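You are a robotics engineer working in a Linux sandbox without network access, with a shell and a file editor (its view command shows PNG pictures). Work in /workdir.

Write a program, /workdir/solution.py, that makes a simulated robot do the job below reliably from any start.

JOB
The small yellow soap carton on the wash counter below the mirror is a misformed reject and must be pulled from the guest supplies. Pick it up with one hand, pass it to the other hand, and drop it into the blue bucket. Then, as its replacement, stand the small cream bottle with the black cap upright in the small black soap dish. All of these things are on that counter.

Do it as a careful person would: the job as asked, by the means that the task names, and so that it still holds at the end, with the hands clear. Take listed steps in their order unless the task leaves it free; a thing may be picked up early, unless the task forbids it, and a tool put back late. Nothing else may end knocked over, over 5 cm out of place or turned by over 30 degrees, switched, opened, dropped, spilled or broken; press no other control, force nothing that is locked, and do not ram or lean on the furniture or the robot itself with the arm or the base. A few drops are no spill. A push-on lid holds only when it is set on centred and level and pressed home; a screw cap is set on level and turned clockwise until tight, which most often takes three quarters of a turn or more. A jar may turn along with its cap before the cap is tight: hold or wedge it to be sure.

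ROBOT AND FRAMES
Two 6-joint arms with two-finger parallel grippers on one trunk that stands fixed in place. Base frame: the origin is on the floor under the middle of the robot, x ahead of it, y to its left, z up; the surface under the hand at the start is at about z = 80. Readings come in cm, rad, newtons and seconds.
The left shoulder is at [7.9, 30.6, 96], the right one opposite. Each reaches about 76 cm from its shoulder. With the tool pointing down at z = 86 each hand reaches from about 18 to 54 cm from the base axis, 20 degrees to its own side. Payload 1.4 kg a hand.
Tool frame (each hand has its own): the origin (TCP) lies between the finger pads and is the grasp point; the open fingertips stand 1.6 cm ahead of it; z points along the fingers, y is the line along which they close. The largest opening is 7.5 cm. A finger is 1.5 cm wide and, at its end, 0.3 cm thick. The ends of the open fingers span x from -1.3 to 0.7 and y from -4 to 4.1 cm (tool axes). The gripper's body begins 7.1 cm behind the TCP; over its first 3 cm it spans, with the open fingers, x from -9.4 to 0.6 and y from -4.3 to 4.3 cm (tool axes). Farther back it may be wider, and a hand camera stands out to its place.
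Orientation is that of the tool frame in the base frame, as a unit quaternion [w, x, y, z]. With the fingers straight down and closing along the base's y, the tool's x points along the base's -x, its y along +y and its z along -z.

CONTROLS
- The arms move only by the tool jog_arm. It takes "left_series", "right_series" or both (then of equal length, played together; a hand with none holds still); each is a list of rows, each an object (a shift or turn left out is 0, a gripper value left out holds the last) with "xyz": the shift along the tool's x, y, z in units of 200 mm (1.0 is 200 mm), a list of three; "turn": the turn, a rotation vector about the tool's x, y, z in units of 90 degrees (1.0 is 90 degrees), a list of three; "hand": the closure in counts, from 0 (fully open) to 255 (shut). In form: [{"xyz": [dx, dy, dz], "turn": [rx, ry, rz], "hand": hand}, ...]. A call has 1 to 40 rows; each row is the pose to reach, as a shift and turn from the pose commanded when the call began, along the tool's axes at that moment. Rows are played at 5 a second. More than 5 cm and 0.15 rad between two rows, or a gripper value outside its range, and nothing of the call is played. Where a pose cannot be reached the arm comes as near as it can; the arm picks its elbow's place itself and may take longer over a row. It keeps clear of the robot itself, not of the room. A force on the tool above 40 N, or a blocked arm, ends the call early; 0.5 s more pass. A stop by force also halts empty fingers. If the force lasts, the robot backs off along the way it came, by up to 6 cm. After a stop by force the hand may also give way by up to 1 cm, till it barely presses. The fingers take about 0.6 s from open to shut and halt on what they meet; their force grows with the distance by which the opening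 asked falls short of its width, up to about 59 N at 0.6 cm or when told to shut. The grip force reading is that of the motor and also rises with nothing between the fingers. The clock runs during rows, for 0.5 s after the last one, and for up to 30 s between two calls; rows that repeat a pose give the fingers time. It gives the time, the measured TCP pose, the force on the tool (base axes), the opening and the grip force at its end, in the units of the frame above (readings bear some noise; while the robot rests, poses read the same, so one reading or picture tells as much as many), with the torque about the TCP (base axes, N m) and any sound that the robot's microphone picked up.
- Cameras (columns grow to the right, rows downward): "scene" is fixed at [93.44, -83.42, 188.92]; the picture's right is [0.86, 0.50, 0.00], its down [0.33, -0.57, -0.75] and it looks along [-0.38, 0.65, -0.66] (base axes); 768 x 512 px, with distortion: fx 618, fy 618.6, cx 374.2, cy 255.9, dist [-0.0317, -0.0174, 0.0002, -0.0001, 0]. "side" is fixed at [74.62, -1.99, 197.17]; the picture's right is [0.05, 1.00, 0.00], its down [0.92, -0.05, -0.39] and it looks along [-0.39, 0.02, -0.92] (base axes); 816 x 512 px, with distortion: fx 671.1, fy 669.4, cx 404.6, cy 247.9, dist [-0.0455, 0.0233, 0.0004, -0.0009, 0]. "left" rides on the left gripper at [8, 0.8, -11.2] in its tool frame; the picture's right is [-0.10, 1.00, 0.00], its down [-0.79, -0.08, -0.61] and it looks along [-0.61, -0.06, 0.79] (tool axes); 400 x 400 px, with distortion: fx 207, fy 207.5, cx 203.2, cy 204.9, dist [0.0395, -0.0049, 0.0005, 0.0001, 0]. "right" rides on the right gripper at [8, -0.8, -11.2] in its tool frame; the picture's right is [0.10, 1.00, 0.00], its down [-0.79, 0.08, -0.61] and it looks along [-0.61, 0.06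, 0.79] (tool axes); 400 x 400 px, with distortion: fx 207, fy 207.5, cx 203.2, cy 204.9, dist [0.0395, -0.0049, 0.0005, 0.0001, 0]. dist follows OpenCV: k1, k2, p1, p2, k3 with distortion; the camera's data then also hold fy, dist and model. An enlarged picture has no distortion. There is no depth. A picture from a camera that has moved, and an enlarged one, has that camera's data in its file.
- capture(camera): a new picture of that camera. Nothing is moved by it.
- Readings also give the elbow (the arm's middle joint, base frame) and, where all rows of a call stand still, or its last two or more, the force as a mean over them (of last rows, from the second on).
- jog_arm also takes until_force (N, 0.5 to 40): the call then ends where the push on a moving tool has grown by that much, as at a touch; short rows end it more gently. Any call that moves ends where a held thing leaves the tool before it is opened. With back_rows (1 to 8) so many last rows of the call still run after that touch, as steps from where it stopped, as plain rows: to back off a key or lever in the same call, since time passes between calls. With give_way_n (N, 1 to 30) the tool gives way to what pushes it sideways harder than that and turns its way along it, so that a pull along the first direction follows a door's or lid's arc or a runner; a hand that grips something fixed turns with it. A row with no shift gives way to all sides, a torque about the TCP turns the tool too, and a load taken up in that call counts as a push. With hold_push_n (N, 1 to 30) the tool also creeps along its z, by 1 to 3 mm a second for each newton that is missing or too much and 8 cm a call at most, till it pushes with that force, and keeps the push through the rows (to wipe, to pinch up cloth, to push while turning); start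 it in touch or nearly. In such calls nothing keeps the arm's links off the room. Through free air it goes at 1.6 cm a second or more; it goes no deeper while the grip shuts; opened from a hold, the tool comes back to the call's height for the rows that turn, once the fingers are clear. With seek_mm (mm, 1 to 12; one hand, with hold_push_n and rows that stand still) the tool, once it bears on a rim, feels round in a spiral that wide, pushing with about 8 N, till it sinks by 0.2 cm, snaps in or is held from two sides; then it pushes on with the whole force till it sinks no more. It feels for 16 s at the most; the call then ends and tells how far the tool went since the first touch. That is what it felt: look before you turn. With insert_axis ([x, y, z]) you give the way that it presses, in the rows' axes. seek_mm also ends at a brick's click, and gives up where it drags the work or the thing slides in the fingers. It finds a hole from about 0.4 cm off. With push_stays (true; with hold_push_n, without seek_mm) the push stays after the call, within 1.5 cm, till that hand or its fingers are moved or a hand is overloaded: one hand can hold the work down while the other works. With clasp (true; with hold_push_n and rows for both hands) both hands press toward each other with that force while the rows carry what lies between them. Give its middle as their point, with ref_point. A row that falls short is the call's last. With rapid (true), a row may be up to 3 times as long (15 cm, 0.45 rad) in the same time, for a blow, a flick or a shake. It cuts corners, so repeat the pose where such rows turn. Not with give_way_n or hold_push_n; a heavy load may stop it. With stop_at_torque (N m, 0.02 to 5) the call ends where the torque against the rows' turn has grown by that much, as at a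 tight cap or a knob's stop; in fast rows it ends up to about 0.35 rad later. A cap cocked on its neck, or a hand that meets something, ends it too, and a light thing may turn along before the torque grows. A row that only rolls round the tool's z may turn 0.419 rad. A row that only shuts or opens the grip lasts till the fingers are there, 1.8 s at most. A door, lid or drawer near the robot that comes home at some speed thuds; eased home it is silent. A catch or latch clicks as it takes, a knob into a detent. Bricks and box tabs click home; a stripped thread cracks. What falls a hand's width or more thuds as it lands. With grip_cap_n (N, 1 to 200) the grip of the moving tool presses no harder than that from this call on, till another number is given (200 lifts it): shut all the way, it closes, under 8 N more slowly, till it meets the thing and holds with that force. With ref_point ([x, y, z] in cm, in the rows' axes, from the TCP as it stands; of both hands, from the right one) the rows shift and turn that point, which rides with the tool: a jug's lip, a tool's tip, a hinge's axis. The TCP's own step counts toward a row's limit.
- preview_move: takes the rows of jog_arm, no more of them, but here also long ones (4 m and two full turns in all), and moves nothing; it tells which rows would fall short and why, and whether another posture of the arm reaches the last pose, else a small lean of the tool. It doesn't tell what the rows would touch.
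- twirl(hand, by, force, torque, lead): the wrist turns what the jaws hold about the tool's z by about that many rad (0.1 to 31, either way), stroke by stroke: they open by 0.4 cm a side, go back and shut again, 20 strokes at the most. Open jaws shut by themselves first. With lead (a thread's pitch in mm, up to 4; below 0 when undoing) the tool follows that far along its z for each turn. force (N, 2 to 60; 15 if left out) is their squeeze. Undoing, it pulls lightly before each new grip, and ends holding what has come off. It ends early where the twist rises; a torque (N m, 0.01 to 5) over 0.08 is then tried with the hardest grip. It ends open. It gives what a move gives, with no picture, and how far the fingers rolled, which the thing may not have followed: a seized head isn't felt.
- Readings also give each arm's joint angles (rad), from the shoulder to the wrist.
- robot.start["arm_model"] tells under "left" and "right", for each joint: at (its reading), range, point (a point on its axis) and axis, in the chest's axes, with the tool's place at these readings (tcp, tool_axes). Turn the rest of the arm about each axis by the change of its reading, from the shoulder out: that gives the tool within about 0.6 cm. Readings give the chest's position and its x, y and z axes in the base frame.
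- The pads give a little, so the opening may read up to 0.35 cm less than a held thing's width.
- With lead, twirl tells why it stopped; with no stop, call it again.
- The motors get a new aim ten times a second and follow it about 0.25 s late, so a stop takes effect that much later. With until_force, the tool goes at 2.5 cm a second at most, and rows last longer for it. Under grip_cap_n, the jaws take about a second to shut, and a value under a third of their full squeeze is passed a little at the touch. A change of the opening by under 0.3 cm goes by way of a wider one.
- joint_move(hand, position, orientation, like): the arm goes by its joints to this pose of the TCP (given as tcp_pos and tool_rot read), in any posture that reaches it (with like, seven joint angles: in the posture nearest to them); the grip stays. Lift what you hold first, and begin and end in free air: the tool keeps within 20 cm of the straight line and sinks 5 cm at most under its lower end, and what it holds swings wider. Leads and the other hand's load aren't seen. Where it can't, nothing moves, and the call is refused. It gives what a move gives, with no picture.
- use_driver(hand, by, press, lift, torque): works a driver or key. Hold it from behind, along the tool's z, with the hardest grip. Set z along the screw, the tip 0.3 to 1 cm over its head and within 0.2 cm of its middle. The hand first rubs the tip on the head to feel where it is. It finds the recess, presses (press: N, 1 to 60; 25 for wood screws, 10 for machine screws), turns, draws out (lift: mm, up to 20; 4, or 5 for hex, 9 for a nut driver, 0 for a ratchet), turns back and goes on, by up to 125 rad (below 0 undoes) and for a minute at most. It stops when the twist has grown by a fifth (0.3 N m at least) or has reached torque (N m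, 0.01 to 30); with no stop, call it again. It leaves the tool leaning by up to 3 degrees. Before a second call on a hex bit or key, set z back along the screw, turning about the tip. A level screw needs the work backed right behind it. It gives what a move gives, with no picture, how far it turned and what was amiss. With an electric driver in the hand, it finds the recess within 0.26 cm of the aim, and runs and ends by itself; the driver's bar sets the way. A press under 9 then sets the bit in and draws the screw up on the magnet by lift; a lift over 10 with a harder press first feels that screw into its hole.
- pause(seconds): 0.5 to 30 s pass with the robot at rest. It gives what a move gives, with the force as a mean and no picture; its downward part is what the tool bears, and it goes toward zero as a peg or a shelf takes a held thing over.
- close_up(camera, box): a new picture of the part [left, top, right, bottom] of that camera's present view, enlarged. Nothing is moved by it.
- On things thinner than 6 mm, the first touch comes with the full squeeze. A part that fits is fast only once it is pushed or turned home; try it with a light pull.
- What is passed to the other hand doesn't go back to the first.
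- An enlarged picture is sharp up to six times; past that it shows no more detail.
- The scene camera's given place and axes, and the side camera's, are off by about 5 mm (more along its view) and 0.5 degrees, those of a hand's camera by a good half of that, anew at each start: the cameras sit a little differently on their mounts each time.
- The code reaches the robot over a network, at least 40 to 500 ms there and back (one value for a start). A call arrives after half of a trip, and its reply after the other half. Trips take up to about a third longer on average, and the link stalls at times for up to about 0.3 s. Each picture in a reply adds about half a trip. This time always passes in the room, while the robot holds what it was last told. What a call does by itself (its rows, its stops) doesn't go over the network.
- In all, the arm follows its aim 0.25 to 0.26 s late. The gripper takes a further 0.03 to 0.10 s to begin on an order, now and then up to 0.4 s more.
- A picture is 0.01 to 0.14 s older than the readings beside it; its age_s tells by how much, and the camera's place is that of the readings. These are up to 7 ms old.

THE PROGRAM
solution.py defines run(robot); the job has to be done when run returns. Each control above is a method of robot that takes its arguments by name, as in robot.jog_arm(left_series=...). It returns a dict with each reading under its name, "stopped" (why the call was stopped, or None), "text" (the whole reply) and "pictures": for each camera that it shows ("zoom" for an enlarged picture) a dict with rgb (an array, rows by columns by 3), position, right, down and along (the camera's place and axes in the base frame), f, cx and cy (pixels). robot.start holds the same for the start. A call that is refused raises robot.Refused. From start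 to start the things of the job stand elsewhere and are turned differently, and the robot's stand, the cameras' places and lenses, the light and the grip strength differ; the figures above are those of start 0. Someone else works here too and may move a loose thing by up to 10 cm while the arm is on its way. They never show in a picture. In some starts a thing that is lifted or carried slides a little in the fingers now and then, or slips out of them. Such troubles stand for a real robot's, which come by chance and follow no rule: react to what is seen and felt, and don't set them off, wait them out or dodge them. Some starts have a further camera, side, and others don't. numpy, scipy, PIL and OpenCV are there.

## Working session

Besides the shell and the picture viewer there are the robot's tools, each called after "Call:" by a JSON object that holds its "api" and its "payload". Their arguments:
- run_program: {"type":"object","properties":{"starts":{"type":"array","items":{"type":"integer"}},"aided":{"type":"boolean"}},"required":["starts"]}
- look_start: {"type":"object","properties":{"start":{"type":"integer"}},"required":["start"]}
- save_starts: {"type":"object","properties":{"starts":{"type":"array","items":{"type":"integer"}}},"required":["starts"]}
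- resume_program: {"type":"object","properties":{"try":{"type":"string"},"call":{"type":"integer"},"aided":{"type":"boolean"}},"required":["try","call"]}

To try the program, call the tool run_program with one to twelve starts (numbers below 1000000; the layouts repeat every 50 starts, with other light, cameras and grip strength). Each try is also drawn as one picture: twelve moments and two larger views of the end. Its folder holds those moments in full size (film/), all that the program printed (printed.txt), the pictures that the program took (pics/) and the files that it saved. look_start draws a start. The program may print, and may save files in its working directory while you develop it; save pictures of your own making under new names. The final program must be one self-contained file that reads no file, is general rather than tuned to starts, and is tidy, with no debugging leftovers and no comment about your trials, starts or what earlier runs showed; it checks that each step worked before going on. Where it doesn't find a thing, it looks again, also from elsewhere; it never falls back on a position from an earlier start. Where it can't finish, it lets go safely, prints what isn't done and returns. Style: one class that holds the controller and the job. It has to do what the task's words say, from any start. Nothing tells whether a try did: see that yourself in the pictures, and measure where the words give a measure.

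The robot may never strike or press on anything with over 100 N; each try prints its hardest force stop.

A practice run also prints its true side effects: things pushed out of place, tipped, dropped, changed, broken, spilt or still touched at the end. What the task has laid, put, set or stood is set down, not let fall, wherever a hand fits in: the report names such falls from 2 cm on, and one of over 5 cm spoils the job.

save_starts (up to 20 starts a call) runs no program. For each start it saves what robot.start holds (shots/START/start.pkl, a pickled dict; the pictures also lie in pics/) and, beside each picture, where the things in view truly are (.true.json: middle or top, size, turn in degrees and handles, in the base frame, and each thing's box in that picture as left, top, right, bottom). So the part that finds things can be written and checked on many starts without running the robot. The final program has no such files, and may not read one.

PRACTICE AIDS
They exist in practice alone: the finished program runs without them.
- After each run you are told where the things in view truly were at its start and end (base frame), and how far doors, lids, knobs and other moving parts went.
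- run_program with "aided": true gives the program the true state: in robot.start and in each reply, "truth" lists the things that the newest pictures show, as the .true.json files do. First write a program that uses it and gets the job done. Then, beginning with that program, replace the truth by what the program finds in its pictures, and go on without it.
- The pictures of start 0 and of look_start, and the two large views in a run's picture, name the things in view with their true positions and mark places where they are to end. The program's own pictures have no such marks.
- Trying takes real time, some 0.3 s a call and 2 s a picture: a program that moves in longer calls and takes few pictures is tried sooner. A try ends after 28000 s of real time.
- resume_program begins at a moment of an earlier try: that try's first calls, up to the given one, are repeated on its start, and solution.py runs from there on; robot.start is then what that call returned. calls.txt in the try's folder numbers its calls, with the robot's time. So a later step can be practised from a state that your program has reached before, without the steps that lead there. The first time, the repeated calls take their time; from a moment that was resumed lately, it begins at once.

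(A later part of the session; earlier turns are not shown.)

```bash
cd /workdir && sed -n 1,480p core.py
```

```text
"""Hand the reject soap carton over into the bucket, then stand the bottle in the soap dish.

Lengths are in cm and angles in rad. A pose is a pair (position, rotation matrix) in the base frame.
"""
import cv2
import numpy as np
from scipy.spatial.transform import Rotation

COUNTER = 80.0
WORK_AREA = np.array([[32.0, -50.0], [78.0, 38.0]])
WALLS = np.array([84.0, 60.0])                            # the arms stay short of this x and this y
TRUNK = np.array([[2.0, 0.0, 88.0], [12.0, 40.0, 4.0]])   # middle and half size of the beam that bears the arms
UP = np.array([0.0, 0.0, 1.0])
HANDS = ("left", "right")
OTHER = {"left": "right", "right": "left"}

# The arm: yaw, shoulder, elbow, wrist pitch, wrist yaw, roll.
SHOULDER = {"left": np.array([6.0, 30.0, 96.0]), "right": np.array([6.0, -30.0, 96.0])}
LIMITS = np.array([[-2.5, 2.5], [-1.53, 2.05], [-9.0, 3.05], [-1.53, 1.53], [-1.53, 1.53], [-2.05, 2.05]])
UPPER_ARM, FOREARM, FOREARM_BEND, WRIST_LINK = 26.4, 25.23, 0.2403, 7.4
WRIST_TO_TCP = np.array([4.4, 0.0, 16.62])
PLAY = np.array([0.003, 0.009, 0.005, 0.007, 0.004, 0.006])   # by how much friction holds each joint back
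CAMERA_RAY = np.array([-0.58, 0.0, 0.81])                     # from a hand's camera to its fingertips
OPEN = 7.5
GRIP_FORCE = 25.0
ASKEW = 0.3                                                   # a grip more askew than this only serves to fetch a thing
TAKING_GAP = 4.6
TAKING_WAY = 9.5                                              # how far back the taking hand stops to look
DISCORD = 2.5                                                 # allowance for the two arms' readings to disagree
MOST_ASTRAY = {"left": 6.0, "right": 3.5}                     # how far off they can be at all
PARK = {"left": ([24.0, 42.0, 106.0], 0.0, 0.45), "right": ([32.0, -32.0, 106.0], 0.35, 0.45)}
MEETING = np.array([51.0, -11.0, 89.0])   # low over a part of the counter that both hands reach
LOOKOUTS = [([42.0, -18.0, 104.0], 0.6, 0.45), ([28.0, -45.0, 104.0], 0.2, 0.45), ([50.0, -28.0, 104.0], 1.2, 0.5)]

# The things, each about its own middle.
CARTON = np.array([6.0, 4.2, 1.7])
DRUMS = {"bottle": (1.55, 1.55, 4.65), "dish": (5.4, 5.4, 0.8), "bucket": (10.3, 15.0, 13.3)}
DISH_FLOOR = 0.5
BUCKET_WALL = 2.6                                      # with an allowance on either side
UPRIGHT = 2                                            # which of a thing's axes is vertical as it usually rests
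FALLEN = {"carton": [1, 0], "bottle": [0]}             # and which may be after a fall

# Planes of a prepared picture.
LIGHT, WARM, GREEN, YELLOW, BLUE, DARK, BLACK, COOL, GROUND, DEPTH = range(10)


def turn(axis, angle):
    """Rotation matrices about a named axis."""
    angle = np.asarray(angle, float)
    i = "xyz".index(axis)
    j, k = (i + 1) % 3, (i + 2) % 3
    R = np.zeros(angle.shape + (3, 3))
    R[..., i, i] = 1.0
    R[..., j, j] = R[..., k, k] = np.cos(angle)
    R[..., k, j] = np.sin(angle)
    R[..., j, k] = -R[..., k, j]
    return R


def exp(vector):
    return Rotation.from_rotvec(vector).as_matrix()


def log(R):
    return Rotation.from_matrix(R).as_rotvec()


def back(R):
    return np.swapaxes(R, -1, -2)


def rotate(R, v):
    return (R @ np.asarray(v, float)[..., None])[..., 0]


def compose(a, b):
    return a[0] + rotate(a[1], b[0]), a[1] @ b[1]


def invert(a):
    return -rotate(back(a[1]), a[0]), back(a[1])


def shifted(pose, by):
    return pose[0] + by, pose[1]


def apart(a, b):
    """The distance and the angle between two poses."""
    return np.linalg.norm(a[0] - b[0]), np.linalg.norm(log(a[1].T @ b[1]))


def line(a, b, t):
    """The poses at fractions t of the straight way from one pose to another."""
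    return a[0] + t[:, None] * (b[0] - a[0]), a[1] @ exp(t[:, None] * log(a[1].T @ b[1]))


def sideways(a, b):
    """The level distance between two poses."""
    return np.linalg.norm((a[0] - b[0])[:2])


def grid(*axes):
    return [g.ravel() for g in np.meshgrid(*axes, indexing="ij")]


def ramp(x, low, high):
    return np.clip((x - low) / (high - low), 0.0, 1.0)


def eased(count):
    """Steps from 0 to 1 that begin and end gently."""
    t = np.linspace(0.0, 1.0, count)
    return t * t * (3 - 2 * t)


def tool_frame(heading, pitch, roll=0.0):
    """The tool leaning by pitch from straight down toward a heading."""
    return turn("z", heading) @ turn("y", np.pi - np.asarray(pitch)) @ turn("z", roll)


def bearing(v):
    return np.arctan2(v[..., 1], v[..., 0])


def standing(name, pose):
    return (name == "bottle") & (pose[1][..., 2, 2] > 0.7)


def way_off(tool, behind):
    """The way from a grip into free air: backward from a standing bottle, else upward."""
    ahead = turn("z", bearing(tool[1][..., 2]))[..., 0]
    return np.where(np.asarray(behind)[..., None], 2.5 * UP - 8.0 * ahead, 6.5 * UP)


def forward(shoulder, q):
    """The tool pose at joint angles q, and the shoulder, elbow and wrist on the way to it."""
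    yaw = turn("z", q[..., 0])
    link = yaw @ turn("y", q[..., 1:4].sum(-1))
    root = shoulder + 2.0 * yaw[..., 0]
    elbow = root + UPPER_ARM * (yaw @ turn("y", q[..., 1]))[..., 2]
    wrist = elbow + FOREARM * (yaw @ turn("y", q[..., 1] + q[..., 2] - FOREARM_BEND))[..., 2]
    R = link @ turn("x", q[..., 4]) @ turn("z", q[..., 5])
    return (wrist + WRIST_LINK * link[..., 2] + R @ WRIST_TO_TCP, R), (root, elbow, wrist, link)


def inverse(shoulder, pose, nearest=False):
    """Joint angles for tool poses; where one is out of reach they lie outside the limits, or else come nearest."""
    w = pose[0] - pose[1] @ WRIST_TO_TCP - shoulder
    yaw = bearing(w)
    M = turn("z", -yaw) @ pose[1]
    pitch = np.arctan2(M[..., 0, 2], M[..., 2, 2]) % (2 * np.pi)
    r = np.hypot(w[..., 0], w[..., 1]) - 2.0 - WRIST_LINK * np.sin(pitch)
    z = w[..., 2] - WRIST_LINK * np.cos(pitch)
    cosine = (r * r + z * z - UPPER_ARM ** 2 - FOREARM ** 2) / (2 * UPPER_ARM * FOREARM)
    cosine = np.minimum(cosine, 0.985) if nearest else cosine
    bend = np.arccos(np.clip(cosine, -1, 1))
    lift = np.arctan2(r, z) - np.arctan2(FOREARM * np.sin(bend), UPPER_ARM + FOREARM * np.cos(bend))
    elbow = bend + FOREARM_BEND - np.sqrt(2 * np.maximum(cosine - 1, 0.0))
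    wrist = -np.arcsin(np.clip(M[..., 1, 2], -1, 1)), np.arctan2(M[..., 1, 0], M[..., 1, 1])
    return np.stack([yaw, lift, elbow, pitch - lift - elbow, *wrist], -1)


def slack(q):
    """How far an arm is from its joints' limits and from full stretch, as a length."""
    bend = q[..., 2] - FOREARM_BEND
    to_limit = np.minimum(q - LIMITS[:, 0], LIMITS[:, 1] - q).min(-1)
    return np.minimum(30.0 * to_limit - 1.2, 13.0 * bend * np.abs(bend) - 0.6)


def hand_balls(gap):
    """Balls (x, y, z, radius) that fill the gripper and its camera, in the tool frame."""
    balls = []
    for z, r, rear, count in ((1.3, 0.3, -0.8, 3), (0.7, 0.36, -1.3, 3), (0.0, 0.45, -1.9, 3), (-0.8, 0.58, -2.6, 3),
                              (-1.9, 0.75, -3.5, 3), (-3.4, 1.05, -4.9, 3), (-5.6, 1.55, -9.7, 5)):
        balls += [(x, s * (gap / 2 + r - 0.1), z, r) for x in np.linspace(0.6 - r, rear + r, count) for s in (-1, 1)]
    balls += [(x, y, -8.0, 1.8) for x in (-1.0, -4.4, -7.8) for y in (-2.8, 0.0, 2.8)]
    balls += [(-4.4, 0.0, z, 3.3) for z in (-10.5, -13.5, -16.6)] + [(-8.2, 0.0, -10.0, 1.9)]
    balls += [(x, 0.0, -12.0, 1.1) for x in (0.0, 2.0, 4.0, 6.0)] + [(8.6, 0.0, -12.0, 2.0)]
    return np.array(balls)


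def arm_balls(shoulder, q, hand):
    """Middles and radii of balls that fill an arm whose hand is made of the given balls."""
    (p, R), (root, elbow, wrist, link) = forward(shoulder, q)
    head = np.array([[-5.6, 0.0, 7.4], [-2.5, 0.0, 3.0], [0.0, 0.0, 0.0]])
    parts = [p[..., None, :] + hand[:, :3] @ back(R), wrist[..., None, :] + head @ back(link)]
    for a, b, steps in ((wrist, elbow, (0.2, 0.4, 0.6, 0.8, 1.0)), (elbow, root, (0.25, 0.5))):
        parts.append(a[..., None, :] + np.array(steps)[:, None] * (b - a)[..., None, :])
    return np.concatenate(parts, -2), np.r_[hand[:, 3], 4.0, 3.8, 4.2, [4.6] * 5, 4.2, 4.2]


def thing_balls(name, pose):
    """Balls that fill the carton or the bottle."""
    if name == "carton":
        local = np.array([[x, y, 0.0, 1.0] for x in (-2.2, -0.7, 0.7, 2.2) for y in (-1.3, 0.0, 1.3)])
    else:
        local = np.array([[0.0, 0.0, z, 1.7] for z in np.linspace(-3.3, 3.3, 7)])
    return np.c_[pose[0] + local[:, :3] @ pose[1].T, local[:, 3]]


def between(a, b):
    """The least gap between two sets of balls, each given as middles and radii."""
    square = np.square(a[0]).sum(-1)[..., None] + np.square(b[0]).sum(-1)[..., None, :] - 2.0 * a[0] @ back(b[0])
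    return (np.sqrt(np.maximum(square, 0.0)) - a[1][:, None] - b[1]).min((-1, -2))


def outside(excess):
    return np.linalg.norm(np.maximum(excess, 0.0), axis=-1) + np.minimum(excess.max(-1), 0.0)


def distance(points, name, pose):
    """Signed distance of points from a thing."""
    local = (points - pose[0]) @ pose[1]
    if name == "carton":
        return outside(np.abs(local) - CARTON / 2)
    foot, top, half = DRUMS[name]
    radial = np.hypot(local[..., 0], local[..., 1]) - foot - (top - foot) * ramp(local[..., 2], -half, half)
    if name == "bucket":
        radial = np.maximum(radial, -radial - BUCKET_WALL)
    return outside(np.stack([radial, np.abs(local[..., 2]) - half], -1))


def drum(foot, top, z0, z1, n=20):
    a = np.arange(n) * 2 * np.pi / n
    return np.concatenate([np.c_[r * np.cos(a), r * np.sin(a), np.full(n, z)] for r, z in ((foot, z0), (top, z1))])


def finger_tip(sign):
    """The corners of an open finger's end, in the tool frame."""
    sections = (1.12, 0.47, -0.58, 0.3), (-1.98, 0.52, -3.23, 1.2)
    return np.array([[x, sign * (OPEN / 2 + t), z]
                     for z, front, rear, thick in sections for x in (front, rear) for t in (0.0, thick)])


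CORNERS = np.array(grid(*[(-0.5, 0.5)] * 3)).T * CARTON

# Convex parts of each thing: corners, the plane that is higher inside than outside (None: any edge), and weight.
PARTS = {
    "carton": [(CORNERS, YELLOW, 1.0)],
    "carton from near": [(CORNERS, YELLOW, 0.5), (CORNERS, None, 0.5)],
    "dish": [(drum(4.5, 5.35, -0.8, 0.7, 32), DARK, 0.55), (drum(5.35, 5.35, 0.55, 0.75, 32), None, 0.45)],
    "bucket": [(drum(9.3, 13.4, -13.3, 13.1, 32), BLUE, 1.0)],
    "bottle": [(drum(1.17, 1.17, 3.2, 4.62), BLACK, 0.48), (drum(1.55, 1.55, -3.52, 1.03), None, 0.27),
               (drum(1.5, 1.55, -4.55, 1.03), None, 0.17), (drum(1.35, 1.35, -4.4, -3.55), COOL, 0.08)],
    "bottle from above": [(drum(1.4, 1.2, 1.0, 4.65), DARK, 0.6), (drum(1.48, 1.48, -4.55, 1.1), None, 0.3),
                          (drum(1.4, 1.4, -4.5, -3.5), COOL, 0.1)],
    "fingers": [(finger_tip(1), None, 0.5), (finger_tip(-1), None, 0.5)],
}
BAND = {"carton": 0.55, "bottle": 0.45, "dish": 0.6, "bucket": 1.5, "fingers": 0.25}
FOOTPRINT = {"carton": 5.0, "bottle": 3.5, "dish": 7.0}
SURE = {"carton": 0.43, "bottle": 0.3, "dish": 0.35, "bucket": 0.35, "fingers": 0.3}
PLAIN = {"carton": 0.75, "bottle": 0.5, "dish": 0.6, "bucket": 0.7}


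def project(view, points):
    """Column, row and depth of points in a picture."""
    d = (points - view["position"]) @ view["axes"]
    depth = np.maximum(d[..., 2:], 0.5)
    return np.concatenate([view["centre"] + view["f"] * d[..., :2] / depth, depth], -1)


def sample(view, at):
    return cv2.remap(view["planes"], at[..., :2].astype(np.float32), None, cv2.INTER_LINEAR)


def outline(corners, count, directions):
    """Evenly spaced points on the hull of projected corners, and the outward normals there."""
    a = np.arange(directions) * 2 * np.pi / directions
    farthest = (corners[..., :2] @ np.array([np.cos(a), np.sin(a)])).argmax(1)
    hull = np.take_along_axis(corners, farthest[..., None], 1)
    edge = np.roll(hull, -1, 1) - hull
    length = np.linalg.norm(edge[..., :2], axis=-1) + 1e-6
    end = length.cumsum(1)
    at = end[:, -1:] * (np.arange(count) + 0.5) / count
    i = np.arange(len(corners))[:, None], (end[:, None, :] < at[..., None]).sum(-1)
    along = edge[i] / length[i][..., None]
    return hull[i] + along * (at - end[i] + length[i])[..., None], along[..., [1, 0, 2]] * [1, -1, 0]


def parts(view, name, R):
    """The parts by which a thing that is turned so is known in a picture."""
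    if name == "carton" and view.get("near"):   # seen at a slant, its glossy faces lose their colour
        return PARTS["carton from near"]
    steep = name == "bottle" and R[2, 2] > 0.7 and view["position"][2] > COUNTER + 22.0
    return PARTS["bottle from above" if steep else name]


def match(view, name, poses, band, fine=True):
    """How well a picture shows a thing's outline at each of the poses, from 0 to 1."""
    total, detail = 0.0, (48, 64) if fine else (20, 16)
    for corners, plane, weight in parts(view, name, poses[1][0]):
        at, normal = outline(project(view, poses[0][:, None] + corners @ back(poses[1])), *detail)
        step = normal * np.maximum(band * view["f"] / at[..., 2:], 1.2)
        inner, outer = sample(view, at - step), sample(view, at + step)
        seen = np.minimum(inner[..., DEPTH], outer[..., DEPTH]) > at[..., 2] * (name != "fingers")
        if plane is None:
            rise = np.linalg.norm((inner - outer)[..., :3] * (3.0, 7.0, 12.0), axis=-1) ** 2
            rise = rise / (1.0 + rise)
        else:
            rise = inner[..., plane] - outer[..., plane]
        rise, half = rise * seen, seen.shape[1] // 2
        paired = np.minimum(rise, np.roll(rise, half, 1)).sum(1) / ((seen & np.roll(seen, half, 1)).sum(1) + 1.0)
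        share = seen.mean(1) / (0.7 * seen.mean(1) + 0.3)
        total = total + weight * share * (0.5 * rise.sum(1) / (seen.sum(1) + 1.0) + 0.5 * paired)
    return total


def grounded(view, name, places):
    """How surely there is counter around each of the places, from 0 to 1."""
    if name not in FOOTPRINT:
        return np.ones(len(places))
    ring = drum(FOOTPRINT[name], FOOTPRINT[name] + 1.5, COUNTER, COUNTER, 10)
    at = project(view, places[:, None] * [1, 1, 0] + ring)
    around = sample(view, at)
    seen = around[..., DEPTH] > at[..., 2]
    return ramp((around[..., GROUND] * seen).sum(1) / (seen.sum(1) + 1.0), 0.15, 0.5)


def silhouette(view, points, shape):
    """The pixels within the hull of some points."""
    hull = cv2.convexHull(project(view, points)[:, :2].astype(np.int32))
    return cv2.fillConvexPoly(np.zeros(shape, np.uint8), hull, 1) > 0


def colours(rgb):
    """Lightness, warmth and greenness, on a scale on which shade changes only the first."""
    r, g, b = np.moveaxis(np.log(cv2.GaussianBlur(rgb.astype(np.float32), (0, 0), 0.9) + 10.0), -1, 0)
    return np.dstack([(r + g + b) / 3, r - b, g - 0.7 * r - 0.3 * b])


def counter_tone(view, colour):
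    """The counter's own colour in a picture, and whether enough of the counter is in view to tell."""
    v, u = grid(np.arange(0, colour.shape[0], 6), np.arange(0, colour.shape[1], 6))
    rays = np.c_[(np.c_[u, v] - view["centre"]) / view["f"], np.ones(len(u))] @ view["axes"].T
    hits = view["position"] + rays * ((COUNTER - view["position"][2]) / np.minimum(rays[:, 2:], -1e-6))
    on_counter = (np.abs(hits[:, 0] - 60.0) < 18.0) & (np.abs(hits[:, 1]) < 52.0)
    enough = on_counter.sum() > 300
    samples = colour[v, u][on_counter | ~enough]
    samples = samples[samples[:, LIGHT] >= np.percentile(samples[:, LIGHT], 25)]
    return np.median(samples[samples[:, WARM] >= np.percentile(samples[:, WARM], 50)], 0), enough


def cues(colour):
    """The planes by which the things are told from the counter, from colours relative to the counter's."""
    light, warm, green = np.moveaxis(colour, -1, 0)
    blue = ramp(-warm, 0.5, 0.75)
    not_red = ramp(green, -0.1, -0.05)
    lit = ramp(light + 3.0 * np.maximum(warm, 0.0), -1.1, -0.8)
    yellow = ramp(green, 0.02, 0.07) * ramp(warm, -0.35, -0.2) * lit
    dark = ramp(-light - 2.0 * warm, 0.4, 1.2) * (1.0 - blue) * not_red
    black = ramp(-light, 0.45, 1.35) * (1.0 - blue) * ramp(cv2.GaussianBlur(green, (0, 0), 1.2), -0.18, -0.08)
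    cool = ramp(2.0 * green - warm, 0.08, 0.35) * (1.0 - blue) * ramp(-light, -0.2, 0.1)
    ground = ramp(warm, -0.28, -0.14) * ramp(light, -1.0, -0.7) * not_red
    return [light, warm, green, yellow, blue, dark, black, cool, ground]


def counter_edge(view):
    """How far ahead the counter begins."""
    steps = np.arange(26.0, 56.0, 0.5)
    x, y = grid(steps, np.arange(-46.0, 0.0, 2.0))
    at = project(view, np.c_[x, y, 0 * x + COUNTER]).reshape(len(steps), -1, 3)
    there = sample(view, at)
    seen = there[..., DEPTH] > at[..., 2]
    ground = (there[..., GROUND] * seen).sum(1) / (seen.sum(1) + 1e-6)
    return steps[np.convolve(ground, np.repeat([1.0, -1.0], 8), "valid").argmax() + 6]


def rests(name, up):
    """The height and the orientations in which a thing rests on the counter with that axis of it vertical."""
    face = (turn("y", np.pi / 2), turn("x", np.pi / 2), np.eye(3))[up]
    if name == "carton":
        return COUNTER + CARTON[up] / 2, turn("z", np.arange(8) * np.pi / 8) @ face
    return COUNTER + DRUMS[name][up], turn("z", np.arange(1 if up == UPRIGHT else 20) * np.pi / 10) @ face


def vertical(pose):
    return np.abs(pose[1][2]).argmax()


def scan(view, name, area, up):
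    """The few poses on the counter at which a thing's outline matches best; a low hand misjudges their height."""
    height, turns = rests(name, up)
    low = view["position"][2] < COUNTER + 20.0
    heights = height + (np.arange(-2.8, 3.6, 0.7) - view["astray"][2] if low else np.zeros(1))
    x, y, z, k = grid(*(np.arange(*ends, 1.3 * BAND[name]) for ends in area.T), heights, np.arange(len(turns)))
    P, R = np.c_[x, y, z], turns[k]
    corners, plane, _ = parts(view, name, R[0])[0]
    likely = np.pad(cv2.dilate(view["planes"][..., plane], np.ones((9, 9))) > 0.3, 1)
    u, v = np.clip(project(view, P + R @ corners.mean(0))[:, :2] + 1, 0, np.array(likely.shape[::-1]) - 1).astype(int).T
    P, R = P[likely[v, u]], R[likely[v, u]]
    score = np.zeros(len(P))
    for i in range(0, len(P), 5000):
        part = slice(i, i + 5000)
        score[part] = match(view, name, (P[part], R[part]), BAND[name], False) * grounded(view, name, P[part])
    found = []
    while len(found) < 3 and len(P) and score.max() > 0.08:
        i = score.argmax()
        found.append((P[i], R[i]))
        score[np.linalg.norm(P[:, :2] - P[i, :2], axis=1) < 7 * BAND[name]] = 0.0
    return found


def consensus(matches):
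    """The pose on which the matches of several pictures agree best, and how strongly they support it."""
    best = 0.0, None
    for score, _, pose in (result for found in matches for result in found):
        near = [[(s, other[0]) for s, _, other in found
                 if apart(pose, other)[0] < 3.0 and vertical(pose) == vertical(other)] for found in matches]
        scores, places = zip(*(some[0] for some in near if some))
        weights = np.maximum(np.array(scores) - 0.2, 1e-6)
        support = score + 0.6 * (weights.sum() - weights.max())
        if support > best[0]:
            best = support, (np.r_[np.average(places, 0, weights)[:2], pose[0][2]], pose[1])
    return best


def nearest_twin(pose, model):
    """Of the poses in which the carton looks the same, the one nearest to the model."""
    twins = [pose[1] * signs for signs in ((1, 1, 1), (1, -1, -1), (-1, 1, -1), (-1, -1, 1))]
    return pose[0], max(twins, key=lambda R: np.trace(R.T @ model[1]))


class Job:
    """The controller of both arms, and the job that they do. A step that fails raises RuntimeError."""

    def __init__(self, robot):
        self.robot = robot
        self.rng = np.random.default_rng(0)
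        self.cameras = robot.start["pictures"]
        self.fixed = [camera for camera in self.cameras if camera not in HANDS]
        self.pose, self.gap = {}, {}
        self.mount = {side: np.zeros(3) for side in HANDS}    # where each hand camera truly sits, from its given place
        self.astray = {side: np.zeros(3) for side in HANDS}   # how far each arm's readings lie off the fixed cameras'
        self.tone = {}                                        # by camera: the counter's colour
        self.things = {}                                      # poses of the things on the counter
        self.held = {}                                        # by hand: a thing's name and its pose in the tool frame
        self.width = {}                                       # by hand: the opening at which it holds that thing
        self.lost = set()                                     # things that are not where they were
        self.poor_views = []                                  # orientations in which a hand has failed to see a thing
        self.edge = WORK_AREA[0, 0]                           # where the counter begins
        self.drag = {side: np.zeros(6) for side in HANDS}     # by how much each joint's command leads it
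        self.way_out = {}                                     # by hand: the place to back off to from close work
        self.offers = 0                                       # tries to pass the carton since it was last picked up
        self.regrips = 0
        self.heard = ""
        self.ready = self.passed = self.discarded = self.placed = False
        self.read(robot.start)

    def read(self, reply):
        for side in HANDS:
            w, x, y, z = reply[side + "_tool_rot"]
            self.pose[side] = reply[side + "_tcp_pos"] - self.astray[side], Rotation.from_quat([x, y, z, w]).as_matrix()
            self.gap[side] = reply[side + "_gripper_width"]
        self.heard += str(reply.get("heard", ""))

    def align(self, side, offset):
        """Note that an arm's readings put things off by so much from where the fixed cameras put them.

        Returns as much of the offset as is credible. The left arm is first taken to err like the right.
        """
        offset = np.clip(self.astray[side] + offset, -MOST_ASTRAY[side], MOST_ASTRAY[side]) - self.astray[side]
        for hand in HANDS if side == "right" and not self.passed else [side]:
            self.astray[hand] = self.astray[hand] + offset
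            self.pose[hand] = shifted(self.pose[hand], -offset)
        return offset

    def station(self, side, position, heading, pitch):
        """A pose that is given in an arm's own readings."""
        return position - self.astray[side], tool_frame(heading, pitch)

    def shoulder(self, side):
        return SHOULDER[side] - self.astray[side]

    def joints(self, side, pose):
        return inverse(self.shoulder(side), pose)

    def arm(self, side, q, hand):
        return arm_balls(self.shoulder(side), q, hand)
```

```bash
cd /workdir && sed -n 480,900p core.py
```

```text
    # ---- seeing ----

    def lens(self, camera, picture):
        position, astray = np.array(picture["position"]), self.astray.get(camera)
        if camera in HANDS:
            position = position - astray + self.pose[camera][1] @ self.mount[camera]
        return {"camera": camera, "position": position, "astray": astray, "f": picture["f"],
                "centre": np.array([picture["cx"], picture["cy"]]),
                "axes": np.array([picture["right"], picture["down"], picture["along"]]).T}

    def picture(self, camera):
        """An undistorted picture: a hand camera's whole view, or the work area from a fixed camera."""
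        height, width = self.cameras[camera]["rgb"].shape[:2]
        box = [0, 0, width, height]
        if camera in self.fixed:
            corners = np.array(grid(WORK_AREA[:, 0], WORK_AREA[:, 1], (COUNTER, COUNTER + 15.0))).T
            at = project(self.lens(camera, self.cameras[camera]), corners)
            box = np.clip(np.r_[at.min(0)[:2], at.max(0)[:2]], 0, [width, height] * 2).astype(int).tolist()
        return self.robot.close_up(camera=camera, box=box)["pictures"]["zoom"]

    def view(self, camera, picture, sought, discord=0.0):
        """A picture prepared for matching, with the depth of whatever may hide the thing sought.

        The other arm is taken to lie off its readings by the discord.
        """
        view = self.lens(camera, picture)
        colour = colours(picture["rgb"])
        tone, enough = counter_tone(view, colour)
        if camera not in self.tone or enough and tone[WARM] > self.tone[camera][WARM] - 0.08:
            self.tone[camera] = tone
        planes = cues(colour - self.tone[camera])
        if camera in HANDS:
            planes[YELLOW] = cv2.morphologyEx(planes[YELLOW], cv2.MORPH_CLOSE, np.ones((15, 5)))
        balls = []
        for side in HANDS:
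            hand = self.hand(side, self.gap[side], [sought])
            if side == camera:
                balls.append(np.c_[self.pose[side][0] + hand[:, :3] @ self.pose[side][1].T, hand[:, 3] + 0.1])
            else:
                middles, radii = self.arm(side, self.joints(side, self.pose[side]), hand)
                balls.append(np.c_[middles + discord, radii + (0.3 if camera in HANDS else 1.0)])
        if camera in HANDS and sought != "bottle" and "bottle" in self.things:
            balls.append(thing_balls("bottle", self.things["bottle"]))
        balls = np.concatenate(balls)
        at = project(view, balls[:, :3])
        depth = np.full(colour.shape[:2], 1000.0, np.float32)
        for i in np.argsort(-at[:, 2]):
            if at[i, 2] > balls[i, 3] + 0.5:
                radius = round(view["f"] * balls[i, 3] / at[i, 2])
                cv2.circle(depth, at[i, :2].round().astype(int).tolist(), radius, at[i, 2], -1)
        if sought != "bucket" and "bucket" in self.things and camera in self.fixed:
            middle = self.things["bucket"][0]
            hidden = silhouette(view, middle + drum(9.5, 15.0, -13.3, 13.3), depth.shape)
            depth[hidden] = np.minimum(depth[hidden], project(view, middle + 6.0 * UP)[2])
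        if sought != "dish" and self.over_dish(sought):
            planes[GROUND][silhouette(view, self.things["dish"][0] + drum(6.5, 6.5, -0.8, 0.8), depth.shape)] = 1.0
        view["planes"] = np.dstack(planes + [depth]).astype(np.float32)
        return view

    def watched(self, places):
        """Whether each of the places is well within the picture of a fixed camera."""
        pictures = [(camera, self.cameras[camera]) for camera in self.fixed]
        at = [project(self.lens(*pair), places)[:, :2] / pair[1]["rgb"].shape[1::-1] for pair in pictures]
        return (np.abs(np.array(at) - 0.5).max(-1) < 0.44).any(0)

    def fit(self, view, name, pose, spread, prior, axes=np.eye(3), pivot=None, rounds=12):
        """Refine a pose by shifts along the axes and turns about them; returns its match and the pose.

        Turns about the first two axes swing the thing round the pivot, as a leaning hand's camera would show it,
        so the pose is returned twice: as it is seen, and without that swing.
        """
        pivot = pose[0] if pivot is None else pivot

        def poses(x):
            swing = exp(x[:, 3:] * [1, 1, 0] @ axes.T)
            spin = exp(x[:, 3:] * [0, 0, 1] @ axes.T)
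            return pivot + rotate(swing, pose[0] + x[:, :3] @ axes.T - pivot), swing @ spin @ pose[1]

        mean, cov = np.zeros(6), np.diag(np.square(spread))
        for i in range(rounds):
            x = self.rng.multivariate_normal(mean, cov, 20 * rounds)
            band = BAND[name] * max(0.82 ** i, 0.25)
            merit = 60.0 * match(view, name, poses(x), band) - 0.5 * np.square(x / np.array(prior)).sum(1)
            best = x[np.argsort(-merit)[:3 * rounds]]
            cov = 0.2 * cov + 0.9 * (best - mean).T @ (best - mean) / len(best)
            mean = best.mean(0)
        P, R = poses(np.array([mean, mean * [1, 1, 1, 0, 0, 1]]))
        return match(view, name, (P[:1], R[:1]), 0.7 * BAND[name])[0], (P[0], R[0]), (P[1], R[1])

    def refine(self, view, name, pose):
        """Fit a thing that rests on the counter near a pose."""
        band, spin = BAND[name], 0.15 * (name == "carton" or pose[1][2, 2] < 0.7)
        if view["camera"] not in HANDS:
            return self.fit(view, name, pose, [1.5 * band, 1.5 * band, 0, 0, 0, spin], [9.0] * 6, rounds=6)
        p, R = self.pose[view["camera"]]
        spread, prior = [band, band, 0.4, 0.025, 0.04, spin], [3.0, 3.0, 0.5, 0.025, 0.06, 1.0]
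        return self.fit(view, name, pose, spread, prior, turn("z", bearing(R[:, 1])), p)

    def detect(self, view, name, reach):
        """Matches of a thing on the counter, as fit gives them, best first.

        A thing whose place is known is sought within reach of it, and any other all over the counter.
        """
        area = np.array([[self.edge - 1.0, WORK_AREA[0, 1]], [self.edge + 34.0, WORK_AREA[1, 1]]])
        found, ups, last = [], [UPRIGHT], self.things.get(name)
        if name in self.lost:
            ups += FALLEN.get(name, [])
        elif last:
            found = [self.refine(view, name, last)]
            ups = [vertical(last)] * bool(found[0][0] < PLAIN[name])
            area = np.clip(last[0][:2] + np.array([[-reach], [reach]]), *area)
        for pose in [pose for up in ups for pose in scan(view, name, area, up)]:
            score, seen, level = self.refine(view, name, pose)
            doubt = 0.03 + 0.005 * max(apart(last, level)[0] - 12.0, 0.0) if last else 0.0
            found.append((score * grounded(view, name, seen[0][None])[0] - doubt, seen, level))
        return sorted(found, key=lambda result: -result[0])

    def survey(self, names=("bucket", "dish", "bottle", "carton"), hands=()):
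        """Bring the places of the things on the counter up to date; returns the names of those seen."""
        pictures = {camera: self.picture(camera) for camera in [*self.fixed, *hands]}
        away = [name for name, _ in self.held.values()] + ["carton"] * self.discarded
        seen = set()
        for name in [name for name in names if name not in away]:
            support, pose = consensus([self.detect(self.view(camera, picture, name), name, 13.0)
                                       for camera, picture in pictures.items()])
            if support < SURE[name]:
                continue
            if name in self.things and name not in self.lost:
                if apart(pose, self.things[name])[0] < 3.0:
                    pose = self.things[name]
                elif support < SURE[name] + 0.12:
                    continue
            self.things[name] = pose
            self.lost.discard(name)
            seen.add(name)
        return seen

    def find(self, name):
        """Whether a thing is on the counter, looking also from elsewhere if need be."""
        if name not in self.lost and name in self.survey():
            return True
        self.lost.add(name)
        if "left" not in self.held and self.ready:
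            self.park("left")
        for lookout in [PARK["right"]] + LOOKOUTS:
            pose = self.station("right", *lookout)
            if self.room("right", self.joints("right", pose)) > 3.0:
                self.travel("right", pose)
                if self.survey([name], ["right"]):
                    return True
        return False

    def require(self, name):
        if not self.find(name):
            raise LookupError(f"the {name} is nowhere to be seen")

    def miss(self, side, name):
        """Give up a step because a hand does not see a thing; the next try will prefer another view."""
        self.lost.add(name)
        self.poor_views.append(self.pose[side][1])
        raise RuntimeError(f"the {side} hand does not see the {name} where it was")

    def mistrust(self, turns):
        """How near each of a hand's orientations is to those in which a hand has failed to see a thing."""
        return sum(np.exp(-np.square(log(R.T @ turns) / 0.2).sum(-1)) for R in self.poor_views)

    def sight(self, side, name, reach=5.5):
        """A thing on the counter as a hand's camera sees it; moving to that pose cancels the arm's own errors."""
        old = self.things[name]
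        self.lost.discard(name)
        score, seen, level = self.detect(self.view(side, self.picture(side), name), name, reach)[0]
        if score < SURE[name]:
            self.miss(side, name)
        if name == "carton":
            seen, level = nearest_twin(seen, old), nearest_twin(level, old)
        self.things[name] = level
        return seen

    def track(self, side, picture, name, pose, scale=1.0):
        """The match and the pose of a thing in a hand's picture, close to a pose at which it was seen before."""
        other = OTHER[side]
        view = self.view(side, picture, name, pose[0] - self.carried(other)[0] if other in self.held else 0.0)
        spread = scale * np.repeat([0.4, 0.025], 3)
        return self.fit(dict(view, near=True), name, pose, spread, 1.3 * spread)[:2]

    def offered(self, side, picture):
        """The carton in the other hand as this hand's camera sees it: sought across the view first, then in depth.

        A part of it may pass for the whole seen from afar, so a match counts the less the farther it is off.
        """
        def best(pose, shifts, scale):
            found = [self.track(side, picture, "carton", shifted(pose, shift), scale) for shift in shifts]
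            return max(found, key=lambda result: result[0] - np.square((result[1][0] - read[0]) / [10, 8, 16]).sum())

        read, lens = self.carried(OTHER[side]), self.lens(side, picture)
        across, down = grid((0.0, -2.0, 2.0, -4.0, 4.0), (0.0, -2.0, 2.0))
        _, seen = best(read, np.c_[across, down] @ lens["axes"].T[:2], 2.0)
        ray = (seen[0] - lens["position"]) / np.linalg.norm(seen[0] - lens["position"])
        _, seen = best((seen[0], read[1]), np.arange(-3.0, 4.6, 1.5)[:, None] * ray, 1.5)
        score, seen = best(seen, np.zeros((2, 3)), 1.0)
        if score < SURE["carton"]:
            self.miss(side, "carton")
        return seen

    def inspect(self, side):
        """Measure how a thing lies in the hand; returns whether it has clearly slid, and whether swung.

        A bottle that points at the camera can't be measured, nor the swing of a carton that shows only its edge.
        """
        name, grip = self.held[side]
        if name == "bottle" and abs(grip[1][:, 2] @ CAMERA_RAY) > 0.65:
            return False, False
        view = self.view(side, self.picture(side), name)
        tool, best, found = self.pose[side], SURE[name] - 0.08, grip
        across, lean = (1.0, 0.03) if name == "carton" else (0.0, 0.06)

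        def measure(slide, swing, swung=0.0):
            start = compose(tool, (np.zeros(3), turn("y", swung)))
            axes = start[1] @ turn("y", np.arctan2(grip[1][0, 2], grip[1][2, 2]))
            spread = np.array([max(across * slide, 0.2), 0.15, slide, lean, swing, 0.03])
            score, seen, _ = self.fit(view, name, compose(start, grip), spread, 1.25 * spread, axes, tool[0])
            return score, compose(invert(tool), seen)

        for slide, swing, enough in ((0.25, 0.04, PLAIN[name] + 0.1), (1.2, 0.04, SURE[name]), (1.0, 0.25, 0.0)):
            score, seen = measure(slide, swing)
            if score > best + 0.08:
                best, found = score, seen
            if best > enough:
                break
        if name == "carton" and best < PLAIN[name] and abs(grip[1][1, 2]) < 0.7:
            best = max(best + 0.12, PLAIN[name] - 0.1)
            for score, seen in [measure(1.2, 0.08, swung) for swung in np.linspace(-1.5, 1.5, 11)]:
                if score > best and abs(seen[1][:, 2] @ CAMERA_RAY) > 0.3:   # a glossy face may pass for an unseen one
                    best, found = score, seen
        if name == "bottle" and apart(grip, found)[1] < 0.3:   # the picture is no judge of a small lean
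            found = found[0], grip[1]
        self.held[side] = name, found
        slide, swing = apart(grip, found)
        return slide > 1.2, swing > 0.4

    def calibrate(self, side, earlier):
        """Find where a hand's camera sits from its open fingers, which stay dark while the background changes."""
        picture = self.picture(side)
        self.view(side, picture, "fingers")
        tone = self.tone[side]
        view = self.view(side, dict(picture, rgb=np.maximum(picture["rgb"], earlier["rgb"])), "fingers")
        self.tone[side] = tone
        p, R = self.pose[side]
        score, seen, _ = self.fit(view, "fingers", (p, R), [0.4, 0.4, 0.4, 0, 0, 0], [1.0] * 6, R)
        if score > SURE["fingers"]:
            self.mount[side] = (p - seen[0]) @ R

    # ---- planning ----

    def hand(self, side, gap, skip=()):
        """Balls that fill a hand and what it holds."""
        if side in self.held and self.held[side][0] not in skip:
            return np.r_[hand_balls(gap), thing_balls(*self.held[side])]
        return hand_balls(gap)

    def room(self, side, q, gap=None, skip=()):
        """How much room an arm has at joint angles q, in cm; nearness to a joint's limit counts as want of room."""
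        room = np.atleast_1d(slack(q))
        near = room > -3.0
        hand = self.hand(side, self.gap[side] if gap is None else gap, skip)
        middles, radii = self.arm(side, np.atleast_2d(q)[near], hand)
        gaps = [outside(np.abs(middles - TRUNK[0]) - TRUNK[1]), (WALLS - middles[..., :2]).min(-1)]
        gaps += [distance(middles, name, pose) for name, pose in self.things.items() if name not in skip]
        height = middles[..., 2] - radii - COUNTER + 1.8 * (radii < 0.6) * ("counter" in skip)
        least = np.minimum(np.min(gaps, 0) - radii, np.minimum(2.0 * height + 1.0, height + 2.0)).min(-1)
        other = OTHER[side]
        if other not in skip:
            rival = self.arm(other, self.joints(other, self.pose[other]), self.hand(other, self.gap[other]))
            least = np.minimum(least, between((middles, radii), rival) - DISCORD)
        room[near] = np.minimum(room[near], least)
        return room.reshape(q.shape[:-1])

    def search(self, merit, low, high, count=3000):
        """The point of a box at which a merit is highest, and that merit."""
        low, high = np.array(low, float), np.array(high, float)
        x = self.rng.uniform(low, high, (count, len(low)))
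        for i in range(6):
            top = x[np.argsort(-merit(x))[:25]]
            noise = self.rng.normal(size=(300, len(low))) * (high - low) * 0.08 * 0.7 ** i
            x = np.r_[top, np.clip(top.repeat(12, 0) + noise, low, high)]
        value = merit(x)
        return x[value.argmax()], value.max()

    def carton_grips(self):
        """Grips on the carton, near one end so that the other stays free, and how well each is liked.

        Fingers that shut on it askew turn it square; across its length they have little room for that.
        """
        p, R = self.things["carton"]
        up = vertical((p, R))
        level, skews = [k for k in range(3) if k != up], (-0.7, -0.55, -0.4, -0.2, 0.0, 0.2, 0.4, 0.55, 0.7)
        ahead, sign, skew, pitch = grid(level, (-1.0, 1.0), skews, np.radians(np.arange(10, 56, 5)))
        u = R.T[ahead] * sign[:, None]
        wide = CARTON[3 - up - ahead] > 5.0
        heading = bearing(u) + np.where(wide, np.clip(0.5 * skew, -0.2, 0.2), skew)
        to_end = np.maximum(0.5 * CARTON[ahead] - 2.0, 0.0) * np.where(np.abs(skew) > ASKEW, 0.5, 1.0)
        behind = 0.25 * np.cos(pitch) + 0.9 * np.sin(pitch)
        height = np.maximum(1.6 * np.cos(pitch) + 0.6 * np.sin(pitch) + 0.2, CARTON[up] - 0.8) - CARTON[up] / 2
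        places = p - to_end[:, None] * u - behind[:, None] * turn("z", heading)[..., 0] + height[:, None] * UP
        return (places, tool_frame(heading, pitch)), -0.8 * wide - 1.5 * np.abs(pitch - 0.6) - 7.0 * np.abs(skew)

    def bottle_grips(self, side):
        """Grips on the bottle's body, and how well each is liked.

        One that stands is taken at a lean at which the hand also reaches the dish; one that lies, so as to stand it up.
        """
        p, R = self.things["bottle"]
        if standing("bottle", (p, R)):
            headings = np.radians(np.arange(-110, 111, 5))
            heading, pitch = grid(headings, np.radians(np.arange(25, 66, 2.5)))
            tools = p - 0.5 * UP - 0.2 * turn("z", heading)[..., 0], tool_frame(heading, pitch)
            liking = -2.0 * np.abs(pitch - 0.75) - 0.3 * np.abs(heading - bearing(p - SHOULDER[side]))
            if side == "right" and self.discarded and "dish" in self.things:
                reach = slack(self.joints(side, (self.things["dish"][0] + 7.5 * UP, tools[1])))
                reach = np.tile(reach.reshape(len(headings), -1).max(0), len(headings))
                liking += 0.2 * np.minimum(reach, 7.0) + 2.0 * np.minimum(reach, 2.5)
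            return tools, liking
        pitches = np.radians(np.arange(-48, 49, 4))
        pitch, roll, skew, lean = grid(pitches, (0.0, np.pi), (-0.3, 0.0, 0.3), (-0.2, 0.0, 0.2))
        Q = turn("z", bearing(-R[:, 2]) + skew) @ turn("x", lean) @ tool_frame(0.0, pitch, roll)
        height = 1.6 * np.cos(pitch) + 0.6 * np.abs(np.sin(pitch)) + 2.2 * np.abs(lean) - 1.3
        handy = np.exp(-np.square((pitch - np.where(roll, 0.56, 0.77)) / 0.12))
        liking = 2.5 * handy - 6.0 * np.abs(skew) - 12.0 * np.abs(lean)
        return (p + 0.3 * R[:, 2] + np.maximum(height, 0.0)[:, None] * UP, Q), liking

    def opening(self, name):
        """How wide a hand opens for a thing: fully, but for a bottle that lies."""
        return 5.4 if name == "bottle" and name in self.things and not standing(name, self.things[name]) else OPEN

    def grip_room(self, side, name, tool, way, skip=()):
        """The least room that a hand has on its way to a grip; its fingers may touch what the thing rests on."""
        if self.over_dish(name):
            skip = (*skip, "dish")
        joints = [self.joints(side, shifted(tool, k * way)) for k in (0.0, 0.5, 1.0)]
        return np.min([self.room(side, q, self.opening(name), (name, "counter", *skip)) for q in joints], 0)

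    def over_dish(self, name):
        return {name, "dish"} <= set(self.things) and sideways(self.things[name], self.things["dish"]) < 6.5

    def best_grip(self, side, name, skip=()):
        """The tool pose by which to take a thing from the counter, the way off it, and the room that it has."""
        tools, liking = self.carton_grips() if name == "carton" else self.bottle_grips(side)
        ways = way_off(tools, standing(name, self.things[name])) * np.ones((len(liking), 1))
        room = self.grip_room(side, name, tools, ways, skip)
        liking = liking - self.mistrust(tools[1])
        i = (np.minimum(room, 3.7) + 3.0 * np.minimum(room, 1.0) + 0.1 * np.minimum(room, 6.0) + liking).argmax()
        return (tools[0][i], tools[1][i]), ways[i], room[i]

    def picker(self, name):
        """The hand that is meant to pick a thing up; once passed, the carton does not go back to the right."""
        return "left" if name == "carton" and self.passed else "right"

    def choose(self, name):
        """Which hand is to pick up which thing, so as to get at the one named.

        A bottle that stands in the way is moved first, and the left hand fetches what the right cannot get at.
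        """
        side = self.picker(name)
        room = self.best_grip(side, name, HANDS)[2]
        if room < 1.0:
            better = max(room + 0.5, 0.0)
            if self.best_grip(side, name, (*HANDS, "bottle"))[2] > better:
                return self.choose("bottle")
            if room < 0.0 < self.best_grip("left", name, HANDS)[2]:
                return "left", name
        return side, name

    def free_spot(self, side):
        """A pose in which to leave a held thing on the counter; a bottle stands, or else lies ready to be stood up."""
        name, grip = self.held[side]
        here = compose(self.pose[side], grip)[0]
        faces = np.r_[turn("x", np.arange(4) * np.pi / 2), turn("y", [np.pi / 2, -np.pi / 2])]
        half = CARTON / 2 if name == "carton" else np.array(DRUMS[name])
        needed = []   # the balls of the arm that has yet to pick up the carton
        if name == "bottle" and "carton" in self.things:
            picker = self.picker("carton")
            tool, way, _ = self.best_grip(picker, "carton", (*HANDS, "bottle"))
            needed = [self.arm(picker, self.joints(picker, shifted(tool, k * way)), hand_balls(OPEN)) for k in (0, 1)]

        def poses(x):
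            R = turn("z", x[:, 2]) @ faces[x[:, 3].astype(int)]
            return np.c_[x[:, :2], COUNTER + np.abs(R[:, 2]) @ half], R

        def merit(x):
            P, R = rest = poses(x)
            tool, stands = compose(rest, invert(grip)), standing(name, rest)
            above = slack(self.joints(side, shifted(tool, 3.0 * UP)))
            room = np.minimum(self.grip_room(side, name, tool, way_off(tool, stands)), above)
            if name == "bottle":
                again = slack(self.joints("right", (P + 6.5 * UP, tool_frame(bearing(-R[..., 2]), 0.77))))
                liking = np.where(stands, 5.0, 0.3 * np.minimum(again, 4.0) + 9.0 * R[:, 2, 2])
            else:
                liking = COUNTER - P[:, 2]
            space = np.min([distance(P, other, pose) for other, pose in self.things.items()], 0)
            value = np.minimum(room, 3.5) + 6.0 * np.minimum(room, 0.8)
            value += 0.3 * np.minimum(space, 15.0) + 2.0 * np.minimum(space, 5.0)
            for balls in needed:
                value += 0.5 * np.minimum(between((P[:, None], half[2:]), balls), 6.0)
            return value + liking + 1.5 * self.watched(P) - 0.05 * np.linalg.norm(P - here, axis=1)

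        x, _ = self.search(merit, [self.edge + 8.0, -42.0, -np.pi, 0.0], [self.edge + 21.0, -2.0, np.pi, 5.99], 8000)
        P, R = poses(x[None])
        return P[0], R[0]

    def takes(self, giver):
        """Grips in the carton's frame by which the other hand can take it across its thickness, and their merits."""
        flip, angle, x, y = grid((-0.5, 0.5), np.arange(24) / 12, np.linspace(-2.1, 2.1, 7), np.linspace(-1.2, 1.2, 5))
        P = np.c_[x, y, 0 * x]
        R = turn("z", np.pi * angle) @ turn("y", np.pi / 2) @ turn("z", np.pi * flip)
        p, Q = invert(self.held[giver][1])
        giving = np.r_[hand_balls(self.gap[giver]), hand_balls(OPEN)]
        taking = np.r_[hand_balls(TAKING_GAP), hand_balls(CARTON[2])]
        room = between((P[:, None] + taking[:, :3] @ back(R), taking[:, 3] - 0.06 * np.minimum(taking[:, 2], 0.0)),
                       (p + giving[:, :3] @ Q.T, giving[:, 3] - 0.06 * np.minimum(giving[:, 2], 0.0)))
        pad = np.array([[a, 0.0, z] for z, rear in ((1.5, -0.6), (0.3, -1.2), (-0.9, -1.6)) for a in (0.4, rear)])
```

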